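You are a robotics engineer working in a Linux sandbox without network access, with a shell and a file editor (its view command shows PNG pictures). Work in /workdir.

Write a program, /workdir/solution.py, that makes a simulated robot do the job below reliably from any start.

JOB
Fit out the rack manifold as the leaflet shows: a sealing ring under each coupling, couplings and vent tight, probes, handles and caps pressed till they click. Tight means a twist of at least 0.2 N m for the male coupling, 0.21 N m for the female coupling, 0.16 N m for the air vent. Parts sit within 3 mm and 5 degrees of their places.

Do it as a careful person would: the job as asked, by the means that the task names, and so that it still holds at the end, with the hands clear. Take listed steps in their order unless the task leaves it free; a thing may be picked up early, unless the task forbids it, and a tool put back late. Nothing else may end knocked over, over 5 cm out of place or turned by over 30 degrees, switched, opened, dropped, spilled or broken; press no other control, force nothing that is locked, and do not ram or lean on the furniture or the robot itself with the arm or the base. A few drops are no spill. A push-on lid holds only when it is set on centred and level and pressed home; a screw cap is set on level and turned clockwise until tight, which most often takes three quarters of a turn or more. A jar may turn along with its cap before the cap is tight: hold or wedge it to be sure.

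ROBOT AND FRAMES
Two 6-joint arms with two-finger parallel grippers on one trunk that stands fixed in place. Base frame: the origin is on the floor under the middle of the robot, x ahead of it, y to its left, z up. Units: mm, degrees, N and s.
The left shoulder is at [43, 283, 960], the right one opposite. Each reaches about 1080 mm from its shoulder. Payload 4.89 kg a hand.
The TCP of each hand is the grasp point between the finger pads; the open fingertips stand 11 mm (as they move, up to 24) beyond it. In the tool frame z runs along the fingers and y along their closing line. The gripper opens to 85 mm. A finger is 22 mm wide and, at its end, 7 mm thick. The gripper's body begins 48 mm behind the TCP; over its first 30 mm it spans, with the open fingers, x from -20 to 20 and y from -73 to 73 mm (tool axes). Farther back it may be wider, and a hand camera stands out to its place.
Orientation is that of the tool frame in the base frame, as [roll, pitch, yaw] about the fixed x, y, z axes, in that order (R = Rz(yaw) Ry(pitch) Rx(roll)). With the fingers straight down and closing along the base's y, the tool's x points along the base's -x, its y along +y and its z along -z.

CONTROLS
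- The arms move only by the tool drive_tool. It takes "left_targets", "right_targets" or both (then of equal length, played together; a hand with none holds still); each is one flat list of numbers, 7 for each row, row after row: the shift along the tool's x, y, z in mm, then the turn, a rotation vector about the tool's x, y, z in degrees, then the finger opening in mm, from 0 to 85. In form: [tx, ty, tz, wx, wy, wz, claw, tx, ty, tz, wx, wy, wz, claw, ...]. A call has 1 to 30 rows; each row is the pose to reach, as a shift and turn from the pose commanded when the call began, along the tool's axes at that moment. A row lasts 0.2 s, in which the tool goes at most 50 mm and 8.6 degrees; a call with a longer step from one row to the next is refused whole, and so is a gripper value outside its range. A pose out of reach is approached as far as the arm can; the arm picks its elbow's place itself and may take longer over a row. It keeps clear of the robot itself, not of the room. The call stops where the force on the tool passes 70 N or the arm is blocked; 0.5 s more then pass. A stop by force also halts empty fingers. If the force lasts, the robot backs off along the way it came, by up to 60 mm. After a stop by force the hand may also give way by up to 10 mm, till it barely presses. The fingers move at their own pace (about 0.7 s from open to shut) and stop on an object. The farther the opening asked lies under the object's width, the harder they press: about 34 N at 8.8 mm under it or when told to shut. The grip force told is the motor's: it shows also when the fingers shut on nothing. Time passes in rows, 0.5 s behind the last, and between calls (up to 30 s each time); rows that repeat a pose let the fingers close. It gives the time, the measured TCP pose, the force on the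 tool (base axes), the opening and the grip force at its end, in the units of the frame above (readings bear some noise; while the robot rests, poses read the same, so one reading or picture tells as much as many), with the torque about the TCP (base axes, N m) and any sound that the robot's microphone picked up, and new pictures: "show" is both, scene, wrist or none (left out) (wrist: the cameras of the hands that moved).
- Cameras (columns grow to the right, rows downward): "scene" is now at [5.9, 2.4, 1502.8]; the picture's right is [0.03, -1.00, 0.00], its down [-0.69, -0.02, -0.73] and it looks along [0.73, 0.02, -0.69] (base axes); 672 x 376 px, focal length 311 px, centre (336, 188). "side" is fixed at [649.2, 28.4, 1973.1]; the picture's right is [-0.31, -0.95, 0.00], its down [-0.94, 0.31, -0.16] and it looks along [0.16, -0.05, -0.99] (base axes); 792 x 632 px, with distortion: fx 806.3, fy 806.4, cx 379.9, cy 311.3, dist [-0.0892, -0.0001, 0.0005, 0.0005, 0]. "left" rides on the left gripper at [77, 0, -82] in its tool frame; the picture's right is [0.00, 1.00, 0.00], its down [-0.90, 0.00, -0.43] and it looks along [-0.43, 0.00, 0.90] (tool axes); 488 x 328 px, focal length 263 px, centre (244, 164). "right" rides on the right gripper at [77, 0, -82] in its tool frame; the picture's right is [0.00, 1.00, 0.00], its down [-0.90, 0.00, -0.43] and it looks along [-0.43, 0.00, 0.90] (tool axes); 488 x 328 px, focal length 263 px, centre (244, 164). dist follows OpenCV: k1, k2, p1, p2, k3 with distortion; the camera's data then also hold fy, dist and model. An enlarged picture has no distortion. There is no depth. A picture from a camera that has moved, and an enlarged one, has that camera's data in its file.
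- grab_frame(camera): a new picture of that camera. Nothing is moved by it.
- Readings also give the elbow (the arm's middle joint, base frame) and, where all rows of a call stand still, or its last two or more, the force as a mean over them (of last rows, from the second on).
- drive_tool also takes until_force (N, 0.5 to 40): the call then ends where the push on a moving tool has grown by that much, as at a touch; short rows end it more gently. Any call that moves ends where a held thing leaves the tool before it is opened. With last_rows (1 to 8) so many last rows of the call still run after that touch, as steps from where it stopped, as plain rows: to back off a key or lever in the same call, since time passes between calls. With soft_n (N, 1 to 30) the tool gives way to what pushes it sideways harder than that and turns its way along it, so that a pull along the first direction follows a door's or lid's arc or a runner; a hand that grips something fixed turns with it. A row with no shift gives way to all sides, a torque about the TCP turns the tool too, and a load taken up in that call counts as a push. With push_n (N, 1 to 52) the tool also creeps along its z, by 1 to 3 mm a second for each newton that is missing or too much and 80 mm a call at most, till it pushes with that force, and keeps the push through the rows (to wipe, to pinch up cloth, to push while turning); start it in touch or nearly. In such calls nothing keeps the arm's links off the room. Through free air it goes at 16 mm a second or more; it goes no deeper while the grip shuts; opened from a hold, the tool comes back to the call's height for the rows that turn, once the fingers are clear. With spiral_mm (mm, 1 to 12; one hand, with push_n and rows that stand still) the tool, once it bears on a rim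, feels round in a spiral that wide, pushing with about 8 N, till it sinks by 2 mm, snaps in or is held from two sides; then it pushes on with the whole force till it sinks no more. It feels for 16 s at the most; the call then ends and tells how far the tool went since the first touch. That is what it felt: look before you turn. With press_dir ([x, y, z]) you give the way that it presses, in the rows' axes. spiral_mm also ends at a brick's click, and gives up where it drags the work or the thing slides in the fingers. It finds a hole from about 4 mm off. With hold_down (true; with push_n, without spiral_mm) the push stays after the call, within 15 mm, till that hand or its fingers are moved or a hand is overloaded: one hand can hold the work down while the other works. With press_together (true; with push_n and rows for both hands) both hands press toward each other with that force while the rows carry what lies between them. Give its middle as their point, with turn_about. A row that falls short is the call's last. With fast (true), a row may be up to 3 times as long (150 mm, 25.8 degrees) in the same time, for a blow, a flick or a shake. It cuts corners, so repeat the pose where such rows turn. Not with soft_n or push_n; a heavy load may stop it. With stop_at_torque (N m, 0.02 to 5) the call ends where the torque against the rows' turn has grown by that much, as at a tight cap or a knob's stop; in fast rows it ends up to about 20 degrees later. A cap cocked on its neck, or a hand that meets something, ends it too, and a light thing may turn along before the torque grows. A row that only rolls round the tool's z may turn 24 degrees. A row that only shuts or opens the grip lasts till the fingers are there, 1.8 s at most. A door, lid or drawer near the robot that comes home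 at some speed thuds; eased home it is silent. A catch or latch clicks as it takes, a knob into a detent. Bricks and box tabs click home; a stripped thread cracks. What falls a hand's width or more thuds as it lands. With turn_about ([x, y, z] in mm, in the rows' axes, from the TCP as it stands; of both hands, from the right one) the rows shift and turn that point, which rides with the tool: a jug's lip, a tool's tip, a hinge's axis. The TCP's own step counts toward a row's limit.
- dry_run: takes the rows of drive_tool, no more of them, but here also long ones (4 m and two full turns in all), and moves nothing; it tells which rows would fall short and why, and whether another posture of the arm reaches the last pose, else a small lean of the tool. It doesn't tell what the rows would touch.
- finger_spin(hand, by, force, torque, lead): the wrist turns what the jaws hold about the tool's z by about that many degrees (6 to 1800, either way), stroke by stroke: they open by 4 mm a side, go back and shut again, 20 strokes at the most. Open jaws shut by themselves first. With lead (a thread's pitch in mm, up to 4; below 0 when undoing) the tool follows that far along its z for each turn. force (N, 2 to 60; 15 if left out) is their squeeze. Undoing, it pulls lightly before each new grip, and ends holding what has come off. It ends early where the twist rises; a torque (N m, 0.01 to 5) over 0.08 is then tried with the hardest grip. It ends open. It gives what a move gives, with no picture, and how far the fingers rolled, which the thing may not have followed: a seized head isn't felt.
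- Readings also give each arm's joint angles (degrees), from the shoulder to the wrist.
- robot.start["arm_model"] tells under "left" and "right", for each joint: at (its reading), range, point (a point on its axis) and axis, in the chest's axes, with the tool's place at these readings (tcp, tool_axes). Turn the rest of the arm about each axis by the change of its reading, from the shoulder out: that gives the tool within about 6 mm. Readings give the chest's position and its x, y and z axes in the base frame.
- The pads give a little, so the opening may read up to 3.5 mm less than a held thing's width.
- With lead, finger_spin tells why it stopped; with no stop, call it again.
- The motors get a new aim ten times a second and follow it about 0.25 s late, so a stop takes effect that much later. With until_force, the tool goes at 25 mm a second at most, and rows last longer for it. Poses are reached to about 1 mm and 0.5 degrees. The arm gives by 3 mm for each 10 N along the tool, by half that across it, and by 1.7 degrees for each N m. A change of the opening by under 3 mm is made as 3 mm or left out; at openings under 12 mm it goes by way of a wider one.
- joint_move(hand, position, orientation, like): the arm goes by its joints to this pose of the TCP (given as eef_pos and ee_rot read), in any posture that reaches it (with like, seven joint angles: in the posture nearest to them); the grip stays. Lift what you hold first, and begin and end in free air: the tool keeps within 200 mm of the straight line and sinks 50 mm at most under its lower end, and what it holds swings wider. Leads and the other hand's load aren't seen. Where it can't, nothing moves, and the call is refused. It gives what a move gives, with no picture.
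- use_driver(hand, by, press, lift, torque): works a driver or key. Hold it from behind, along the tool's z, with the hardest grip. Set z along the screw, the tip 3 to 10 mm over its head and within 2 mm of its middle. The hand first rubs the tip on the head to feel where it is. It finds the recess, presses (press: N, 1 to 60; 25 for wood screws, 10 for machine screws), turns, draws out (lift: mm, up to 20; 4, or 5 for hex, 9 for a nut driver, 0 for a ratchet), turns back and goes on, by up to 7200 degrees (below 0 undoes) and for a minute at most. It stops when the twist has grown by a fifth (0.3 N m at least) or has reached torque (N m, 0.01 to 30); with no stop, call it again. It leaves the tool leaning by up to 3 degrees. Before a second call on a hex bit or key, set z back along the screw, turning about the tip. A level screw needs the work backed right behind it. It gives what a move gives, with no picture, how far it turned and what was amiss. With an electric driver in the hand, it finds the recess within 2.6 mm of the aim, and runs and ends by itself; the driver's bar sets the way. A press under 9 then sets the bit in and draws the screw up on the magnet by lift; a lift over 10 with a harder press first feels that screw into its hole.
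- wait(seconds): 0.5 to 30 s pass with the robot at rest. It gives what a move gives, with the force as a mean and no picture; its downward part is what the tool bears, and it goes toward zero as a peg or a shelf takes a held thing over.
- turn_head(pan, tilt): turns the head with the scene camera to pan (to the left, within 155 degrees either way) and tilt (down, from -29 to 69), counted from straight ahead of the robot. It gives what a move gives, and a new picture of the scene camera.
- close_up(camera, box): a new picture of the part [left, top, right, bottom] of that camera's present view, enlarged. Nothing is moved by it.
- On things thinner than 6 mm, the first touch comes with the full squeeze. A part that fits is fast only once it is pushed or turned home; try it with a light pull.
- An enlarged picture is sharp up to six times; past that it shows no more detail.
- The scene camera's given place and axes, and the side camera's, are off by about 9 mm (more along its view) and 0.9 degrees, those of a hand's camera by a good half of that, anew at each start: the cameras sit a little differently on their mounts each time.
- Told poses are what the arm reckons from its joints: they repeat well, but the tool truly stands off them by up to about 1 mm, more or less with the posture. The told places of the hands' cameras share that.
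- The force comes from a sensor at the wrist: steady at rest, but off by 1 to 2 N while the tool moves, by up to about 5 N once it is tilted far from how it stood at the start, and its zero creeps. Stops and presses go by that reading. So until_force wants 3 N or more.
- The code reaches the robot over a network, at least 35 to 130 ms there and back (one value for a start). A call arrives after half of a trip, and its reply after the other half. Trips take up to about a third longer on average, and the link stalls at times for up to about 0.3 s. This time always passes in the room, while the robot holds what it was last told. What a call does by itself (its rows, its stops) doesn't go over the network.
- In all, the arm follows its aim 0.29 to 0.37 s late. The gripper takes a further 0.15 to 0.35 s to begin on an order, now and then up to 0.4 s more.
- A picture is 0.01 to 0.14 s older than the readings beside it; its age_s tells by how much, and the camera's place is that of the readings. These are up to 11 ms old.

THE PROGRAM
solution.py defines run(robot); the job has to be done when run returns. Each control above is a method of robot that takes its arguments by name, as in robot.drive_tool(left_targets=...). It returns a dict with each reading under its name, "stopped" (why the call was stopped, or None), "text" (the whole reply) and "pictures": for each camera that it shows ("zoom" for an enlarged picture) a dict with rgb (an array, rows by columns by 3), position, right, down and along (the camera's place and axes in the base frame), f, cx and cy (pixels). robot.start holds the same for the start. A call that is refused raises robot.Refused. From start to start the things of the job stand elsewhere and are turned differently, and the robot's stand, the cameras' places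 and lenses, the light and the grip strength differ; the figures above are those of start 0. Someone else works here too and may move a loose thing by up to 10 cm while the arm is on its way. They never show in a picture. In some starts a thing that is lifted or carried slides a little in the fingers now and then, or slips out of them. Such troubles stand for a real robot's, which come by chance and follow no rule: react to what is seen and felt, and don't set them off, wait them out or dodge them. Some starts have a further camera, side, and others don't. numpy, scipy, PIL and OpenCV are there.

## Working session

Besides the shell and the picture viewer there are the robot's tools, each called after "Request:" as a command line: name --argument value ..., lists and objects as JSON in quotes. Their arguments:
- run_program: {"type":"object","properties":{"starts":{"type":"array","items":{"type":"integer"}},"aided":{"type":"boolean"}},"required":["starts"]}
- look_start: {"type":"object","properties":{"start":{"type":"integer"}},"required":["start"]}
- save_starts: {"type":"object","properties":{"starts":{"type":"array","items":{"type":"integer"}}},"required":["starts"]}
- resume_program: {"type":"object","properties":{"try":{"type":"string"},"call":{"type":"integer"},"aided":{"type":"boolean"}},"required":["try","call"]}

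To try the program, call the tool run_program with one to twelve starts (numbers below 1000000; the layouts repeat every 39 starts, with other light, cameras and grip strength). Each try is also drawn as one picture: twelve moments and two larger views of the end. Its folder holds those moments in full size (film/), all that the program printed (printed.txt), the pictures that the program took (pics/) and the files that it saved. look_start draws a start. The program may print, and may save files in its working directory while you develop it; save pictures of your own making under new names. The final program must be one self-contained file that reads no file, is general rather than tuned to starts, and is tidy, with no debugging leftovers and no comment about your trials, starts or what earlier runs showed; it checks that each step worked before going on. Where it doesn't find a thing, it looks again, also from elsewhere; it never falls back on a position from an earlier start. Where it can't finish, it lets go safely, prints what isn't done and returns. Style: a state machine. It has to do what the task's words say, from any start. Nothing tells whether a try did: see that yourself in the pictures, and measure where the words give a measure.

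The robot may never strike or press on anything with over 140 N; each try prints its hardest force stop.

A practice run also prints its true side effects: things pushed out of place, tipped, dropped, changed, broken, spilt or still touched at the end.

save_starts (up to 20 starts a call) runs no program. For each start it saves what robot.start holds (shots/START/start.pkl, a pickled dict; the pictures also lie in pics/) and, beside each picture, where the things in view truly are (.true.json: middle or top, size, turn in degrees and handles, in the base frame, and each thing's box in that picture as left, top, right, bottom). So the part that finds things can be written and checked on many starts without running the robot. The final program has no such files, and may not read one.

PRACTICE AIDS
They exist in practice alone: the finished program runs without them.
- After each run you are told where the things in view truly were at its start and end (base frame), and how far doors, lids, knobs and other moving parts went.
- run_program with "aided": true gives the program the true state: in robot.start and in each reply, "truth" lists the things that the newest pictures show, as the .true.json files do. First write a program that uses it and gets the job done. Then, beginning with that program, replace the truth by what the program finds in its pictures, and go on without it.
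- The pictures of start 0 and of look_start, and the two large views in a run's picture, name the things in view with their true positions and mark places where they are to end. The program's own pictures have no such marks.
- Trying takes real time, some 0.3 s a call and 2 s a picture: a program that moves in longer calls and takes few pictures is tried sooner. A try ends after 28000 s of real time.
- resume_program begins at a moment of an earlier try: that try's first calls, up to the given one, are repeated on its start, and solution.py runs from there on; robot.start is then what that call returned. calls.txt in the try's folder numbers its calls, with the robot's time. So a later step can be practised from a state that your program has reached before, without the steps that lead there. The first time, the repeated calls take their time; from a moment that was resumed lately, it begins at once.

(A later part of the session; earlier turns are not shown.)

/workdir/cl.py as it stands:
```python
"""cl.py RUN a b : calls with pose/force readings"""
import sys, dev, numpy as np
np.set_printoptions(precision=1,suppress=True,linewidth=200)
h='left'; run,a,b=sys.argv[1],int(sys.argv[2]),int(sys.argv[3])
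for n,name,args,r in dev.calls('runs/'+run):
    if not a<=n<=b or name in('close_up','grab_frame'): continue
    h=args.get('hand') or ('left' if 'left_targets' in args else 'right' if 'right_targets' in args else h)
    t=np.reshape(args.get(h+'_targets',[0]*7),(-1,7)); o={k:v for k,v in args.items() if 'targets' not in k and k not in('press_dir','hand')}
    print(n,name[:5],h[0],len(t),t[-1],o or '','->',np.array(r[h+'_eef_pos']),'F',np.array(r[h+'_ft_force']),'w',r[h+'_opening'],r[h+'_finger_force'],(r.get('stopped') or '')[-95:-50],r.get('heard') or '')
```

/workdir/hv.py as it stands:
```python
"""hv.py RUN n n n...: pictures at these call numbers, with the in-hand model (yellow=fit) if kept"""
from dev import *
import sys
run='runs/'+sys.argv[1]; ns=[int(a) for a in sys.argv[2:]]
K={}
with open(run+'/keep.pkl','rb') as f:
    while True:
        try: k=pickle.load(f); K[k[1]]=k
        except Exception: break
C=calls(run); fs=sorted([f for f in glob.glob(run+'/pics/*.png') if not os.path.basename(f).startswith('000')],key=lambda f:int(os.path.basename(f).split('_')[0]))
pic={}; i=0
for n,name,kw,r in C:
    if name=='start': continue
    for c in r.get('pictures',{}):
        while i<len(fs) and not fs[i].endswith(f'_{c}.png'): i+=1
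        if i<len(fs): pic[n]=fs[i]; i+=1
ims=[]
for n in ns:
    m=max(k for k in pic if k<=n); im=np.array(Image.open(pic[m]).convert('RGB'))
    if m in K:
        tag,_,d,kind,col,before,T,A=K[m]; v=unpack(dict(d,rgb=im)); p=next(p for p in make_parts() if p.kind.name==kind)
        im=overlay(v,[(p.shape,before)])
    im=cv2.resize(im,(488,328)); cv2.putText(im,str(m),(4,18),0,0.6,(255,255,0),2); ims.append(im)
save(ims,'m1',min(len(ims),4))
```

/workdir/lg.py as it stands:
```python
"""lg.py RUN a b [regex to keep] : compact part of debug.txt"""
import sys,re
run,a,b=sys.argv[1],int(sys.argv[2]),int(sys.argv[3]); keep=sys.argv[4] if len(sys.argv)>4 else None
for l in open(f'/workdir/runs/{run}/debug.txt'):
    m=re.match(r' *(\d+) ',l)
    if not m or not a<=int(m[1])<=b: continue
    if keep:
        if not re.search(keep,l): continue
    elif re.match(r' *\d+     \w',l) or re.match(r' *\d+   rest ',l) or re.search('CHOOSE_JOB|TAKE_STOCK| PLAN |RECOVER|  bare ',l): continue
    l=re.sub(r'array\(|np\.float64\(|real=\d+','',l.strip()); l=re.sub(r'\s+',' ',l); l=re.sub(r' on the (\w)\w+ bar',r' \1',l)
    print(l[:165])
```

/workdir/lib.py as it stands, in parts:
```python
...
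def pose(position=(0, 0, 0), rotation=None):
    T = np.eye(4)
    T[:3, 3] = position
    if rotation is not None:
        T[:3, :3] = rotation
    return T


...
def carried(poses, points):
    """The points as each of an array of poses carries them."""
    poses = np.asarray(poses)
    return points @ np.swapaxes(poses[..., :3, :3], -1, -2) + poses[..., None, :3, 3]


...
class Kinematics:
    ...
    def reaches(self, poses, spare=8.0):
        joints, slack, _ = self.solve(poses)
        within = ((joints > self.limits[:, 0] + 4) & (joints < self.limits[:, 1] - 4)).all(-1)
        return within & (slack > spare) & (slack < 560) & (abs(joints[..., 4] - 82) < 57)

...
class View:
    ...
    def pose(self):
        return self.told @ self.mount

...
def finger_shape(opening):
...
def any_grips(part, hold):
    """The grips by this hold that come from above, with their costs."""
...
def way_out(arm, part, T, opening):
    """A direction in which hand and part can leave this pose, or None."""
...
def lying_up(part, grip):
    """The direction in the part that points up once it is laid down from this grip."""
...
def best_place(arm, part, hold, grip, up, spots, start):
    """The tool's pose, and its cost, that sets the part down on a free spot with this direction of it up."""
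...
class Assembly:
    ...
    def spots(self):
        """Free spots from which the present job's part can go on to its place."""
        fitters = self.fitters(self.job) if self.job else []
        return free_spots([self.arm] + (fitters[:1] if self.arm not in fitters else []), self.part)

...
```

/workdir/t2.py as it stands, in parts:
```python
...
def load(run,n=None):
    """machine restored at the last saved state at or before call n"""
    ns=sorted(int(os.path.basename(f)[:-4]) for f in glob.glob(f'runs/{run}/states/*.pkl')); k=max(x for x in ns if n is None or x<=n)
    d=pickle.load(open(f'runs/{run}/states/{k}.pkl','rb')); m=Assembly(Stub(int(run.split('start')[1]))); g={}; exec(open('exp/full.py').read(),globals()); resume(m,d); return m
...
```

View /workdir/pics/m1.png

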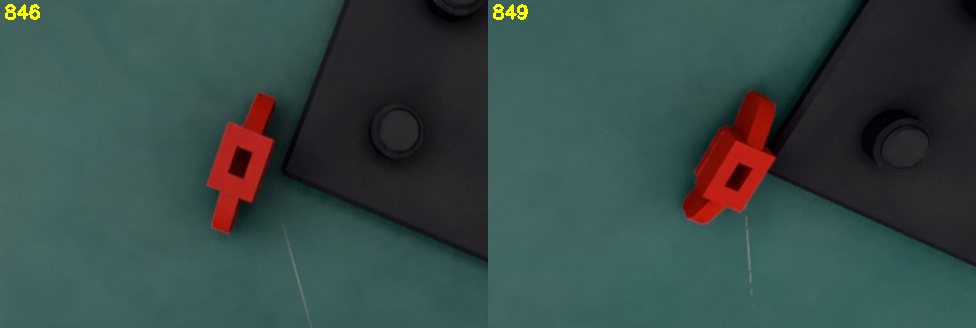

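```bash
cd /workdir && python3 lg.py 023_start14 1450 1600 'located|SETBACK|drag|moves|grip|set down|cap end' | cut -c1-150 | uniq -f1 | head -24; python3 hv.py 023_start14 1313 1320 1324 1459 && cp pics/m1.png pics/m2.png; sed -n '/^def valve_handle/,/^$/p' src/d_shapes.py
```

```text
1453 cap end red small cap side -1 facing 1.00 ratio 0.37
1453 located red small cap ([540.25, -40.54, 750.17]), [-0., 0., -1.]), 0.9)
1453 moves right None None
1453 moves left None None
1453 SETBACK PLAN red small cap r | there is no way to get at the red small cap
1459 cap end red small cap side -1 facing 1.00 ratio 0.37
1459 located red small cap ([540.2 , -40.3 , 750.17]), [-0., 0., -1.]), 0.91)
1459 moves right None None
1459 moves left None 9.3
1469 grip red small cap width 20.9 of 21 force 32.5 tilt 60 cost 9.3 patch on pad [0. 0. 0.] miss [ 0.42 -0.63 -0.32]
1477 set down red small cap True dz 0.2 F [1.1 0.7 0.9] tilt 30 [555.47 489.19 771.95]
1486 cap end red small cap side 1 facing 0.36 ratio 0.99
1486 located red small cap ([560.74, 500.37, 750.6 ]), [0.39, 0.92, 0. ]), 0.93)
1486 moves left 5.7 None
1493 grip red small cap width 20.9 of 21 force 38.4 tilt 60 cost 5.7 patch on pad [-4. -0. -1.5] miss [-0.06 -0.44 -0.05]
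1501 set down red small cap True dz 0.1 F [2.2 1.4 0.8] tilt 60 [536.91 -56.85 765.36]
1512 cap end red small cap side -1 facing 0.50 ratio 0.71
1512 located red small cap ([540.53, -40.44, 750.59]), [-0.18, -0.98, -0. ]), 0.9)
1512 moves right 5.1 None
1520 grip red small cap width 20.9 of 21 force 38.0 tilt 30 cost 5.1 patch on pad [-2. 0. -1.5] miss [0.07 0.26 0.26]
1527 set down red small cap True dz 1.3 F [ 0.9 -1.6 0.8] tilt 32 [552.53 -43.67 767.52]
1536 located red small cap ([540.64, -39.49, 750.59]), [ 0.95, -0.31, -0. ]), 0.89)
1536 moves right 5.1 None
1543 grip red small cap width 20.9 of 21 force 31.9 tilt 30 cost 5.1 patch on pad [-2. -0. -1.5] miss [0.23 0.22 0.14]
def valve_handle(colour):
    wing = np.array([(10, 2.2), (22.2, 8.8), (25, 12.8), (25, 21), (22.5, 23.2), (10, 17.8)])
    crown = [(side * y, z) for y, z in ((6.7, 12.4), (6.7, 18.2), (5, 20)) for side in (-1, 1)]
    return Shape(block(colour, (-11.3, 11.3), (-7.5, 7.5), (0, 12.4)), prism(colour, 0, (-10.5, 10.5), crown),
                 *(prism(colour, 1, (-3.7, 3.7), wing * (side, 1)) for side in (-1, 1)))
```

View /workdir/pics/m2.png

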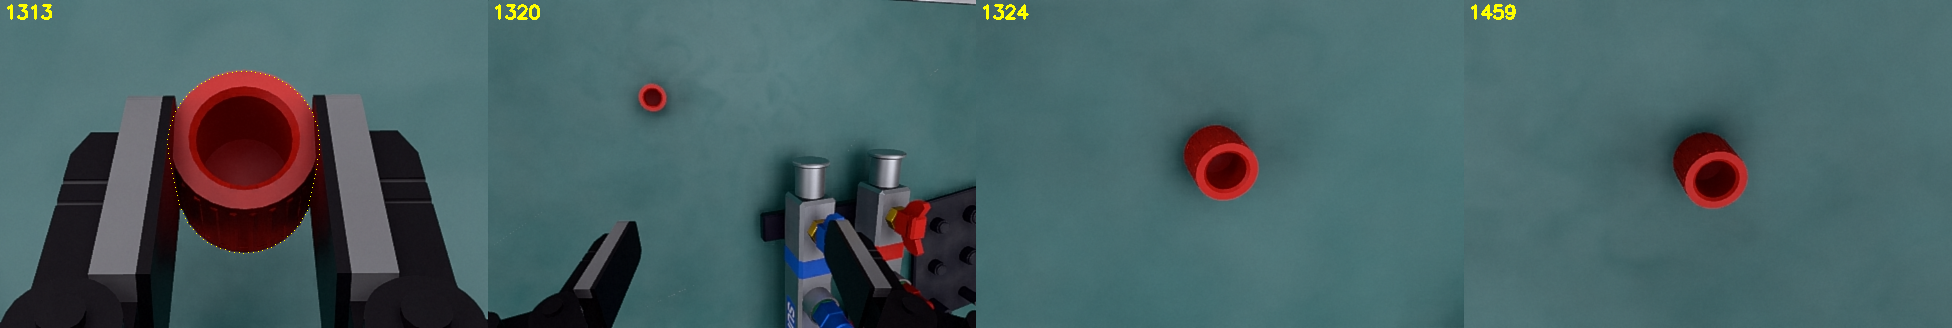

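```bash
cd /workdir && python3 lg.py 023_start14 1176 1316 'cap end|in hand' | cut -c1-150; echo; python3 lg.py 023_start14 1480 1640 'cap end|in hand|set down|located|pre-grasp' | cut -c1-150 | head -32; python3 hv.py 023_start14 1523 1525 1546 1548
```

```text
1177 cap end red small cap side 1 facing 0.33 ratio 0.70
1183 cap end red small cap side -1 facing 0.33 ratio 0.71
1194 in hand red small cap q 0.40 near 0.77 far 0.77 shift 1.8 [-0.25 0.65 -1.12] axis [-2.02 -0.73 -3.26]
1205 cap end red small cap side -1 facing 0.39 ratio 0.79
1219 in hand red small cap q 0.45 near 0.79 far 0.79 shift 1.4 [ 0.25 0.67 -1.6 ] axis [-1.05 -0.45 -1.74]
1269 cap end red small cap side 1 facing 0.31 ratio 0.81
1275 cap end red small cap side 1 facing 0.30 ratio 0.85
1286 in hand red small cap q 0.60 near 0.74 far 0.74 shift 0.7 [-0.41 0.6 0.47] axis [ 0. -0.19 0.49]
1288 in hand red small cap q 0.58 near 0.75 far 0.75 shift 0.7 [-0.42 0.66 0.43] axis [ 0.01 -0.21 0.75]
1311 in hand red small cap q 0.37 near 0.80 far 0.81 shift 1.9 [-0.29 0.59 -1.37] axis [-1.55 0.24 -2.55]
1313 in hand red small cap q 0.77 near 0.79 far 0.79 shift 0.3 [ 0.77 0.08 -0.8 ] axis [-0.64 -0.07 -0.97]

1486 cap end red small cap side 1 facing 0.36 ratio 0.99
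1486 located red small cap ([560.74, 500.37, 750.6 ]), [0.39, 0.92, 0. ]), 0.93)
1488 pre-grasp red small cap q 0.94 seen 1.00 moved 0.2 turn 0.2
1496 in hand red small cap q 0.63 near 0.67 far 0.67 shift 0.5 [-0.28 -0.47 0.44] axis [ 1.05 0.09 -0.6 ]
1499 in hand red small cap q 0.63 near 0.68 far 0.70 shift 0.7 [-0.31 -0.61 0.47] axis [ 1.11 -0.23 -0.63]
1501 set down red small cap True dz 0.1 F [2.2 1.4 0.8] tilt 60 [536.91 -56.85 765.36]
1512 cap end red small cap side -1 facing 0.50 ratio 0.71
1512 located red small cap ([540.53, -40.44, 750.59]), [-0.18, -0.98, -0. ]), 0.9)
1514 pre-grasp red small cap q 0.98 seen 1.00 moved 0.2 turn 3.5
1523 in hand red small cap q 0.34 near 0.78 far 0.80 shift 1.8 [-0.29 0.61 -1.43] axis [-1.29 -0.14 -2.13]
1525 in hand red small cap q 0.76 near 0.79 far 0.79 shift 0.4 [ 0.87 0.08 -1.25] axis [-0.91 0.25 -1.39]
1527 set down red small cap True dz 1.3 F [ 0.9 -1.6 0.8] tilt 32 [552.53 -43.67 767.52]
1536 located red small cap ([540.64, -39.49, 750.59]), [ 0.95, -0.31, -0. ]), 0.89)
1538 pre-grasp red small cap q 0.97 seen 1.00 moved 0.2 turn 3.3
1546 in hand red small cap q 0.25 near 0.75 far 0.74 shift 2.5 [-1.02 0.72 -1.33] axis [-1.39 -0.21 -2.28]
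1548 in hand red small cap q 0.73 near 0.79 far 0.79 shift 0.4 [ 0.89 0.06 -0.95] axis [-0.98 -0.13 -1.47]
1550 set down red small cap True dz 1.3 F [-2.9 1.2 -0.1] tilt 57 [540.66 -23.6 764.34]
1559 cap end red small cap side 1 facing 1.00 ratio 1.00
1559 located red small cap ([542.2 , -41.7 , 750.17]), [0., 0., 1.]), 0.95)
1565 pre-grasp red small cap q 0.97 seen 1.00 moved 0.1 turn 0.0
1574 in hand red small cap q 0.58 near 0.73 far 0.77 shift 0.6 [-0.19 -0.36 0.79] axis [0. 0. 0.]
1576 in hand red small cap q 0.56 near 0.70 far 0.72 shift 0.7 [-0.03 -0.38 0.66] axis [-0. 0. 0.]
1615 cap end blue small cap side 1 facing 0.99 ratio 1.00
1615 located blue small cap ([ 811.79, -120.68, 750.17]), [ 0., -0., 1.]), 0.94)
1619 pre-grasp blue small cap q 0.97 seen 1.00 moved 0.5 turn 0.0
1627 in hand blue small cap q 0.36 near 0.58 far 0.68 shift 1.4 [-0.09 -0.17 -1.68] axis [ 0. -0. -0.]
1629 in hand blue small cap q 0.31 near 0.57 far 0.60 shift 1.5 [-0.09 -0.18 -1.78] axis [ 0. -0. -0.]
```

```bash
cd /workdir && cat > t23.py <<'EOF'
from t2 import *
import lib,collections
for run,n,name in (('023_start14',1330,'red small cap'),('023_start12',855,'red handle')):
    m=load(run,n); W=m.world; p=m.part=next(p for p in W.parts if p.name==name)
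    for a in m.arms:
        m.arm=a; spots=m.spots(); print(run,a.name,p.middle,[s.round()[:2] for s,c in spots])
        for hold in p.kind.holds:
            g,c=any_grips(p,hold)
            if not len(g): print('  hold',hold.width,'no grips'); continue
            P=p.pose@g; tilt=np.degrees(np.arccos(-P[:,2,2].clip(-1,1))).round(-1)
            low=carried(P,finger_shape(round(hold.width)).corners)[...,2].min(-1)-W.level
            ok=a.model.reaches(P,10)&(low>0.25)
            print('  hold',hold.width,len(g),'tilts',dict(collections.Counter(tilt[ok].astype(int).tolist())))
            res=collections.Counter()
            for k in np.flatnonzero(ok)[::max(ok.sum()//150,1)]:
                pl=best_place(a,p,hold,g[k],lying_up(p,g[k]),spots,P[k]); w=pl is not None and way_out(a,p,P[k],hold.width+7) is not None
                res[(int(tilt[k]),pl is not None,w)]+=1
            print('    ',sorted(res.items()))
EOF
timeout 550 python3 t23.py 2>&1 | cut -c1-330 | tail -24
```

```text
023_start14 left [540.86 -40.14 750.17] [array([540., -40.]), array([540., 320.]), array([ 540., -120.]), array([600., -80.]), array([560., 500.])]
  hold 21 62520 tilts {0: 2030, 10: 3422, 20: 3171, 30: 2679, 40: 1960, 50: 2408, 60: 2078}
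     [((0, False, False), 18), ((10, False, False), 29), ((20, False, False), 27), ((30, False, False), 20), ((30, True, True), 2), ((40, False, False), 16), ((40, True, True), 1), ((50, False, False), 17), ((50, True, True), 3), ((60, False, False), 15), ((60, True, False), 2), ((60, True, True), 1)]
  hold 20 no grips
023_start14 right [540.86 -40.14 750.17] [array([540., -40.]), array([ 540., -120.]), array([600., -80.]), array([600.,   0.]), array([540.,  40.])]
  hold 21 62520 tilts {0: 2030, 10: 3422, 20: 3154, 30: 2679, 40: 1960, 50: 2484, 60: 2376}
     [((0, False, False), 17), ((10, False, False), 29), ((20, False, False), 26), ((30, False, False), 21), ((30, True, True), 1), ((40, False, False), 16), ((40, True, True), 1), ((50, False, False), 19), ((50, True, False), 1), ((50, True, True), 1), ((60, False, False), 17), ((60, True, False), 1), ((60, True, True), 1)]
  hold 20 no grips
023_start12 left [627.47 287.25 751.57] [array([480., -80.]), array([480.,  80.]), array([480.,   0.]), array([ 480., -160.]), array([480., 160.])]
  hold 15 5106 tilts {0: 316, 10: 552, 20: 492, 30: 476, 40: 424, 50: 420, 60: 224}
     [((0, False, False), 17), ((10, False, False), 29), ((20, False, False), 26), ((30, False, False), 25), ((40, False, False), 22), ((50, False, False), 22), ((60, False, False), 12)]
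  hold 50 2884 tilts {60: 2, 50: 1, 40: 1, 30: 1, 20: 6, 10: 14, 0: 12}
     [((0, False, False), 12), ((10, False, False), 14), ((20, False, False), 6), ((30, False, False), 1), ((40, False, False), 1), ((50, False, False), 1), ((60, False, False), 2)]
  hold 20 no grips
023_start12 right [627.47 287.25 751.57] [array([ 560., -160.]), array([ 500., -120.]), array([480.,  80.]), array([480., -40.]), array([ 600., -220.])]
  hold 15 5106 tilts {0: 286, 10: 276, 20: 246, 30: 238, 40: 212, 50: 210, 60: 224}
     [((0, False, False), 26), ((10, False, False), 26), ((20, False, False), 22), ((30, False, False), 22), ((40, False, False), 19), ((50, False, False), 19), ((60, False, False), 20)]
  hold 50 2884 tilts {60: 2, 50: 2, 40: 2, 30: 2, 20: 6, 10: 14, 0: 24}
     [((0, False, False), 24), ((10, False, False), 14), ((20, False, False), 6), ((30, False, False), 2), ((40, False, False), 2), ((50, False, False), 2), ((60, False, False), 2)]
  hold 20 no grips
```

```bash
cd /workdir && cat runs/02[013]_start*/debug.txt | grep "cap end" | awk '{f=$(NF-2); r=$NF; b=(f<0.45)?"<.45":(f<0.7)?"<.7":">.7"; k=b" "sprintf("%.2f",int(r*20)/20); c[k]++} END{for(k in c) print k, c[k]}' | sort | awk '{a[$1]=a[$1]" "$2":"$3} END{for(k in a) print k, a[k]}'; echo; for s in 4 5 15 19; do python3 lg.py 023_start$s 0 9999 'SETBACK.*(not close|no way)' | head -2 | cut -d' ' -f1 | while read n; do echo "-- $s"; python3 lg.py 023_start$s $((n-22)) $n 'ring' | grep -v "in hand\|LOCATE\|identify" | cut -c1-150 | tail -7; done; done
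```

```text
<.45  0.60:1 0.70:2 0.75:1 0.80:1 0.85:2 0.95:2 1.00:1
>.7  0.30:3 0.35:8 0.80:1 0.95:144 1.00:155 1.60:1
<.7  0.60:1 0.65:1 0.70:1 1.00:2

-- 4
335 rest orange large ring [ 0.72 0.11 -1.55] lean 2.6 q 0.72 -> 0.70 True
335 rest orange large ring [ 0.4 0.06 -1.04] lean 3.1 q 0.79 -> 0.74 True
335 located orange large ring ([796.18, 396.91, 761.37]), [-0., 0., 1.]), 0.7)
337 place orange large ring r [0.14 0.1 0. ] q 0.38
339 pre-grasp orange large ring q 0.91 seen 1.00 moved 0.5 turn 0.0
348 grip orange large ring width 28.3 of 29 force 3.4 tilt 0 cost 0.4 patch on pad [ 0. 0. -2.4] miss [ 0.64 -0.27 0.7 ]
350 SETBACK FIT orange large ring r | the fingers did not close on the orange large ring
-- 5
375 orange large ring ([688.3, 246.8, 761.5]), [0., 0., 1.]), 0.84)
381 rest orange large ring [-0.17 -0.09 -0.89] lean 1.0 q 0.81 -> 0.81 True
381 located orange large ring ([844.17, -69.86, 808.07]), [ 0., -0., 1.]), 0.81)
383 place orange large ring r [-0.87 0.38 0. ] q 0.69
385 pre-grasp orange large ring q 0.94 seen 1.00 moved 0.3 turn 0.0
390 grip orange large ring width 28.4 of 29 force 4.1 tilt 0 cost 5.0 patch on pad [ 0. 0. -0.95] miss [-0.31 -0.14 0.55]
392 SETBACK FIT orange large ring r | the fingers did not close on the orange large ring
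-- 15
277 grip green small ring width 24.4 of 24.4 force 18.5 tilt 0 cost 0.2 patch on pad [ 0. 0. -2.4] miss [0.23 0.25 0.3 ]
289 lowered green small ring s [-2.37 -1.31 -0.48]
294 place green small ring s [-0.16 0.13 0. ] q 0.67
294 ring [-2.15 -1.42 0. ] q 0.88
294 SETBACK PLAN green small ring s | there is no way to get at the green small ring
-- 15
294 SETBACK PLAN green small ring s | there is no way to get at the green small ring
300 rest green small ring [-0.06 -0.03 1.07] lean 2.6 q 0.89 -> 0.87 True
300 located green small ring ([746.11, 94.24, 808.27]), [0., 0., 1.]), 0.87)
302 place green small ring s [-0.01 -0.06 0. ] q 0.61
304 pre-grasp green small ring q 0.90 seen 1.00 moved 0.3 turn 0.0
309 grip green small ring width 23.1 of 24.4 force 1.1 tilt 0 cost 5.1 patch on pad [ 0. 0. -0.95] miss [-0.13 -0.58 1.31]
311 SETBACK FIT green small ring s | the fingers did not close on the green small ring
-- 19
772 ring [-1.8 -4.47 -0. ] q 0.79
772 SETBACK FIT blue female coupling s | the ring for the blue female coupling s is not in its seat
774 place orange large ring s [0.76 0.55 0. ] q 0.35
774 ring [-2.06 -5.13 0. ] q 0.88
774 SETBACK PLAN orange large ring s | there is no way to get at the orange large ring
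-- 19
774 SETBACK PLAN orange large ring s | there is no way to get at the orange large ring
780 rest orange large ring [-0.02 -0.06 -0.94] lean 1.9 q 0.84 -> 0.82 True
780 located orange large ring ([733. , -75.56, 807.92]), [0., 0., 1.]), 0.82)
782 place orange large ring s [-0.09 0.06 0. ] q 0.34
784 pre-grasp orange large ring q 0.68 seen 1.00 moved 0.4 turn 0.0
789 grip orange large ring width 27.9 of 29 force 2.8 tilt 0 cost 5.0 patch on pad [ 0. 0. -0.95] miss [0. 0.46 0.63]
791 SETBACK FIT orange large ring s | the fingers did not close on the orange large ring
```

```bash
cd /workdir && python3 cl.py 023_start4 340 350 | cut -c1-170; echo; python3 cl.py 023_start5 386 391 | cut -c1-170; echo; python3 cl.py 023_start15 282 290 | cut -c1-170; python3 cl.py 023_start15 305 309 | cut -c1-170;  python3 lg.py 023_start15 278 330 | grep -v "LOCATE\|identify\|rest" | cut -c1-150 | head -24; grep -H "cap end" runs/02[013]_start*/debug.txt | awk '$(NF-2)>0.7 && $NF>0.7 && ($NF<0.9||$NF>1.1)' | cut -c1-120
```

```text
340 drive l 2 [-0.2  0.5 20.  -0.  -0.   0.1 41. ]  -> [796.2 396.6 820.3] F [0.  0.1 0. ] w 41.2 0.1  
341 wait l 1 [0 0 0 0 0 0 0] {'seconds': 0.5} -> [796.2 396.6 820.4] F [ 0.1  0.2 -0.1] w 41.2 0.1  
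342 drive l 8 [ 0. -0. 38.  0. -0. -0. 41.] {'until_force': 7} -> [796.4 395.8 782.8] F [0.  0.3 0.2] w 41.2 0.0  
343 drive l 13 [ 0.  -0.  15.4 -0.   0.   0.  41. ] {'until_force': 4} -> [796.4 395.8 772.5] F [-0.1  0.   0.8] w 41.2 0.2  much as was asked; the commanded pose now li 
344 drive l 2 [ -0.    0.  -10.4  -0.    0.    0.   41. ]  -> [796.7 395.7 782.6] F [ 0.1  0.4 -0.5] w 41.2 0.0  
345 drive l 2 [ 0.3 -0.  -0.2  0.2  0.1  0.  41. ]  -> [796.6 395.5 782.4] F [ 0.   0.4 -0.2] w 41.2 0.0  
346 drive l 2 [ 0.3 -0.1 -0.3 -0.1  0.1 -0.2 41. ]  -> [796.6 396.6 782.6] F [ 0.1  0.3 -0.5] w 41.2 0.0  
347 drive l 2 [ 0.1  0.4 -0.2 -0.   0.1  0.  41. ]  -> [797.8 395.7 783.6] F [-0.1  0.4 -0.5] w 41.2 0.0  
348 drive l 2 [ 0.  0.  0.  0.  0.  0. 27.]  -> [797.8 395.7 783.6] F [-0.1  0.5 -0.6] w 28.3 3.4  
349 drive l 2 [ 0.  0.  0.  0.  0.  0. 41.]  -> [797.8 395.7 783.6] F [-0.3  0.4 -0.4] w 41.2 0.0  
350 drive l 3 [ -0.3  -0.4 -59.2  -0.1  -0.5   0.2  41. ]  -> [797.  396.5 842.2] F [ 0.1  0.2 -0.3] w 41.2 0.0  

386 drive r 2 [-0.3 -0.  20.  -0.   0.  -0.1 41. ]  -> [844.8 -69.7 870.7] F [-0.1  0.2  0.6] w 40.8 0.0  
387 drive r 8 [ 0. -0. 38. -0.  0.  0. 41.] {'until_force': 7} -> [844.7 -69.4 833. ] F [-0.1  0.4  0.8] w 40.8 0.0  
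388 drive r 6 [ 0.  -0.   6.8  0.   0.  -0.  41. ] {'until_force': 4} -> [844.7 -69.6 829.1] F [ 0.1 -0.3  1.5] w 40.8 0.5  much as was asked; the commanded pose now li 
389 drive r 2 [-0.   0.  -0.9  0.   0.  -0.  41. ]  -> [844.5 -69.6 830.3] F [0.2 0.  0.9] w 40.8 0.0  
390 drive r 2 [ 0.  0.  0.  0.  0.  0. 27.]  -> [844.5 -69.6 830.6] F [0.  0.3 1.3] w 28.4 4.1  
391 drive r 2 [ 0.  0.  0.  0.  0.  0. 41.]  -> [844.8 -69.7 829.3] F [0.1 0.1 0.5] w 41.2 0.1  

283 drive l 2 [-0.  -0.1 14.4  0.   0.   0.  22.4]  -> [750.   95.1 834.2] F [-0.3  0.   0.9] w 24.4 18.2  
284 drive l 2 [-0.4 -0.8  0.1 -0.  -0.   0.1 22.4]  -> [749.   95.3 834.2] F [-0.1 -0.2  0.7] w 24.4 18.5  
285 drive l 2 [-0.4 -0.3  0.1 -0.  -0.   0.1 22.4]  -> [749.   95.4 834.1] F [0.  0.1 0.4] w 24.4 19.1  
286 drive l 2 [-0.4 -0.2  0.1 -0.  -0.   0.1 22.4]  -> [749.   95.4 834.2] F [-0.4 -0.2  0.6] w 24.4 17.8  
287 wait l 1 [0 0 0 0 0 0 0] {'seconds': 0.5} -> [749.   95.4 834.2] F [-0.2 -0.1  0.4] w 24.4 18.2  
288 drive l 2 [-2.  -1.8  0.5  0.   0.   0.  22.4]  -> [745.9  93.7 832.9] F [-0.2  0.2  0.4] w 24.4 18.3  
289 drive l 5 [-0.  -0.   5.   0.   0.   0.  22.4] {'until_force': 3} -> [745.9  93.5 830.5] F [0.4 0.1 0.8] w 24.4 18.5  much as was asked; the commanded pose now li 
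290 drive l 2 [ 0.   0.   0.   0.   0.   0.  29.4]  -> [745.9  93.5 830.5] F [0.  0.1 0.6] w 29.3 0.1  
305 drive l 2 [ 0.3  0.1 20.   0.  -0.   0.3 36.4]  -> [745.6  92.1 871.1] F [ 0.1 -0.3  0.5] w 36.7 0.1  
306 drive l 8 [ 0.   0.  38.  -0.  -0.   0.  36.4] {'until_force': 7} -> [745.4  92.3 833. ] F [-0.4 -0.1  0.8] w 36.7 0.0  
307 drive l 2 [ 0.   0.   2.8  0.   0.   0.  36.4]  -> [745.5  92.2 830.3] F [-0.5  0.3  0.3] w 36.7 0.1  
308 drive l 2 [ 0.6  0.2  0.1  0.   0.   0.1 36.4]  -> [745.4  93.4 830.1] F [-0.5 -0.2  0.6] w 36.7 0.1  
309 drive l 2 [ 0.   0.   0.   0.   0.   0.  22.4]  -> [745.7  92.9 831.4] F [ 0.4 -0.1  3.5] w 23.1 1.1  
280 in hand green small ring q 0.84 near 0.87 far 0.89 shift 0.2 [ 0.25 0. -0.09] axis [ 0. -0. -0.]
282 in hand green small ring q 0.77 near 0.81 far 0.81 shift 0.2 [ 0.27 -0.05 -0.09] axis [ 0. -0. -0.]
289 lowered green small ring s [-2.37 -1.31 -0.48]
292 CHECK_RING left t=384 
294 place green small ring s [-0.16 0.13 0. ] q 0.67
294 ring [-2.15 -1.42 0. ] q 0.88
294 moves left None None
294 moves right None None
300 located green small ring ([746.11, 94.24, 808.27]), [0., 0., 1.]), 0.87)
300 FIT left t=390 
302 place green small ring s [-0.01 -0.06 0. ] q 0.61
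304 pre-grasp green small ring q 0.90 seen 1.00 moved 0.3 turn 0.0
309 grip green small ring width 23.1 of 24.4 force 1.1 tilt 0 cost 5.1 patch on pad [ 0. 0. -0.95] miss [-0.13 -0.58 1.31]
311 SETBACK FIT green small ring s | the fingers did not close on the green small ring
317 ends white probe 0.72 0.21 q 0.63 0.53
317 located green small ring ([748.81, 96.04, 808.27]), [0., 0., 1.]), 0.81)
317 CHECK_RING left t=409 
319 place green small ring s [ 0.07 -0.04 0. ] q 0.76
319 ring [1.43 0.13 0. ] q 0.43
327 located orange large ring ([757.86, 355.46, 761.67]), [0., 0., 1.]), 0.91)
327 FIT left t=416 
329 place orange large ring r [0.08 0.14 0. ] q 0.92
runs/021_start11/debug.txt: 175   cap end red large cap side -1 facing 0.95 ratio 0.80
runs/021_start23/debug.txt: 197   cap end blue large cap side 1 facing 0.91 ratio 1.60
```

```bash
cd /workdir && python3 lg.py 023_start17 600 670 'female|ring|lowered' | grep -v "LOCATE\|identify\|rest" | cut -c1-170 | head -16; echo; python3 lg.py 023_start19 725 930 'female|ring|lowered|support' | grep -v "LOCATE\|identify\|rest\|pre-grasp\|located\|CHOOSE\| (\[" | cut -c1-170 | head -40; python3 hv.py 023_start19 733 743 772 898
```

```text
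604 located red female coupling ([ 520.82, -138.9 , 770.43]), [-0., -0., 1.]), 0.78)
606 place red female coupling r [-1.32 0.3 0. ] q 0.50
606 ring [0.33 0.41 0. ] q 0.58
608 pre-grasp red female coupling q 0.74 seen 1.00 moved 0.3 turn 0.0
611 grip red female coupling width 28.3 of 28.6 force 35.8 tilt 0 cost 0.3 patch on pad [ 0. 0. -8.5] miss [ 0.22 -0.01 -0.08]
614 in hand red female coupling q 0.38 near 0.51 far 0.47 shift 0.7 [-0.08 0.45 0.01] axis [ 0. 0. -0.]
616 in hand red female coupling q 0.34 near 0.42 far 0.41 shift 0.6 [0.05 0.38 0.01] axis [-0. 0. 0.]
618 lowered red female coupling r left 9.8 of 8.5 [ 0.44 -0.63] F [ 0.5 0.2 -0.8]
620 lowered red female coupling r left 7.3 of 8.5 [ 0.74 -1.23] F [ 0.8 -3.2 5. ]
622 lowered red female coupling r left 7.3 of 8.5 [ 0.74 -2.73] F [6.7 7.9 0.6]
625 lowered red female coupling r left 7.3 of 8.5 [ 1.34 -2.43] F [ 5.7 3. -0.9]
626 SETBACK FIT red female coupling r | the red female coupling r does not go in
630 in hand red female coupling q 0.25 near 0.32 far 0.37 shift 1.2 [ 0.05 0.08 -1. ] axis [ 0. -0. -0.]
632 set down red female coupling True dz 1.4 F [0.1 0.2 0.6] tilt 0 [ 520.13 -140.15 791.45]
641 located red female coupling ([ 520. , -140.49, 770.43]), [ 0., -0., 1.]), 0.77)
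643 place red female coupling r [ 0.59 -0.65 0. ] q 0.77

733 place blue female coupling s [0.41 0.98 0. ] q 0.54
733 ring [-0.34 0.2 0. ] q 0.80
739 grip blue female coupling width 28.9 of 28.6 force 31.4 tilt 0 cost 0.2 patch on pad [ 0. 0. -8.5] miss [-0.13 0.51 0.32]
742 in hand blue female coupling q 0.25 near 0.36 far 0.45 shift 2.4 [-0.07 -0.17 -1.92] axis [-0. 0. 0.]
744 in hand blue female coupling q 0.31 near 0.35 far 0.35 shift 1.2 [-0.13 -0.09 1.06] axis [0. 0. 0.]
748 lowered blue female coupling s left 11.7 of 8.5 [-0.55 0.59] F [0. 1.1 1. ]
750 lowered blue female coupling s left 7.7 of 8.5 [-1.45 0.59] F [-3.9 -0.5 3.8]
751 lowered blue female coupling s left 7.6 of 8.5 [-1.85 0.39] F [0.4 0.6 2.8] it sank and bears again, or i
752 lowered blue female coupling s left 7.5 of 8.5 [-1.95 0.29] F [0.6 0.1 2. ] it sank and bears again, or i
753 SETBACK FIT blue female coupling s | the blue female coupling s does not go in
755 in hand blue female coupling q 0.31 near 0.38 far 0.45 shift 1.2 [ 0.14 -0.13 0.81] axis [-0. -0. -0.]
757 set down blue female coupling True dz 2.4 F [0.2 0.6 1.1] tilt 0 [480.02 0.16 789.93]
768 place blue female coupling s [-6.11 -5.45 0. ] q 0.54
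770 place blue female coupling s [-5.15 0.23 0. ] q 0.45
772 place blue female coupling s [-5.43 -0.86 0. ] q 0.56
772 ring [-1.8 -4.47 -0. ] q 0.79
772 SETBACK FIT blue female coupling s | the ring for the blue female coupling s is not in its seat
774 place orange large ring s [0.76 0.55 0. ] q 0.35
774 ring [-2.06 -5.13 0. ] q 0.88
774 SETBACK PLAN orange large ring s | there is no way to get at the orange large ring
782 place orange large ring s [-0.09 0.06 0. ] q 0.34
789 grip orange large ring width 27.9 of 29 force 2.8 tilt 0 cost 5.0 patch on pad [ 0. 0. -0.95] miss [0. 0.46 0.63]
791 SETBACK FIT orange large ring s | the fingers did not close on the orange large ring
799 place orange large ring s [-0.79 -0.09 0. ] q 0.47
804 support drop 1.8 error -0.2
806 grip orange large ring width 27.5 of 29 force 1.7 tilt 0 cost 5.3 patch on pad [ 0. 0. -0.95] miss [-0.11 0.52 1.25]
808 SETBACK FIT orange large ring s | the fingers did not close on the orange large ring
868 place orange large ring s [-0.54 0.88 0. ] q 0.38
873 support drop 1.7 error -0.3
875 grip orange large ring width 27.2 of 29 force 1.7 tilt 0 cost 6.2 patch on pad [ 0. 0. -0.95] miss [-0.02 0.42 1.45]
877 SETBACK FIT orange large ring s | the fingers did not close on the orange large ring
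885 place orange large ring s [-0.59 -0.67 0. ] q 0.70
893 grip orange large ring width 28.9 of 29 force 17.1 tilt 0 cost 8.4 patch on pad [ 0. 0. -0.95] miss [-0.85 0.32 0.52]
896 in hand orange large ring q 0.27 near 0.28 far 0.82 shift 1.7 [-2.23 -0.62 0.63] axis [-6.35 1.56 0.39]
898 in hand orange large ring q 0.25 near 0.36 far 0.81 shift 1.4 [-1.92 -0.63 0.74] axis [-4.64 2.11 0.24]
900 lowered orange large ring s [ 0.13 -0.33 1.03]
905 place orange large ring s [-0.65 0.46 0. ] q 0.49
905 ring [0.13 0.37 0. ] q 0.73
913 place blue female coupling s [0.85 0.62 0. ] q 0.47
913 ring [-0.67 0.08 0. ] q 0.74
```

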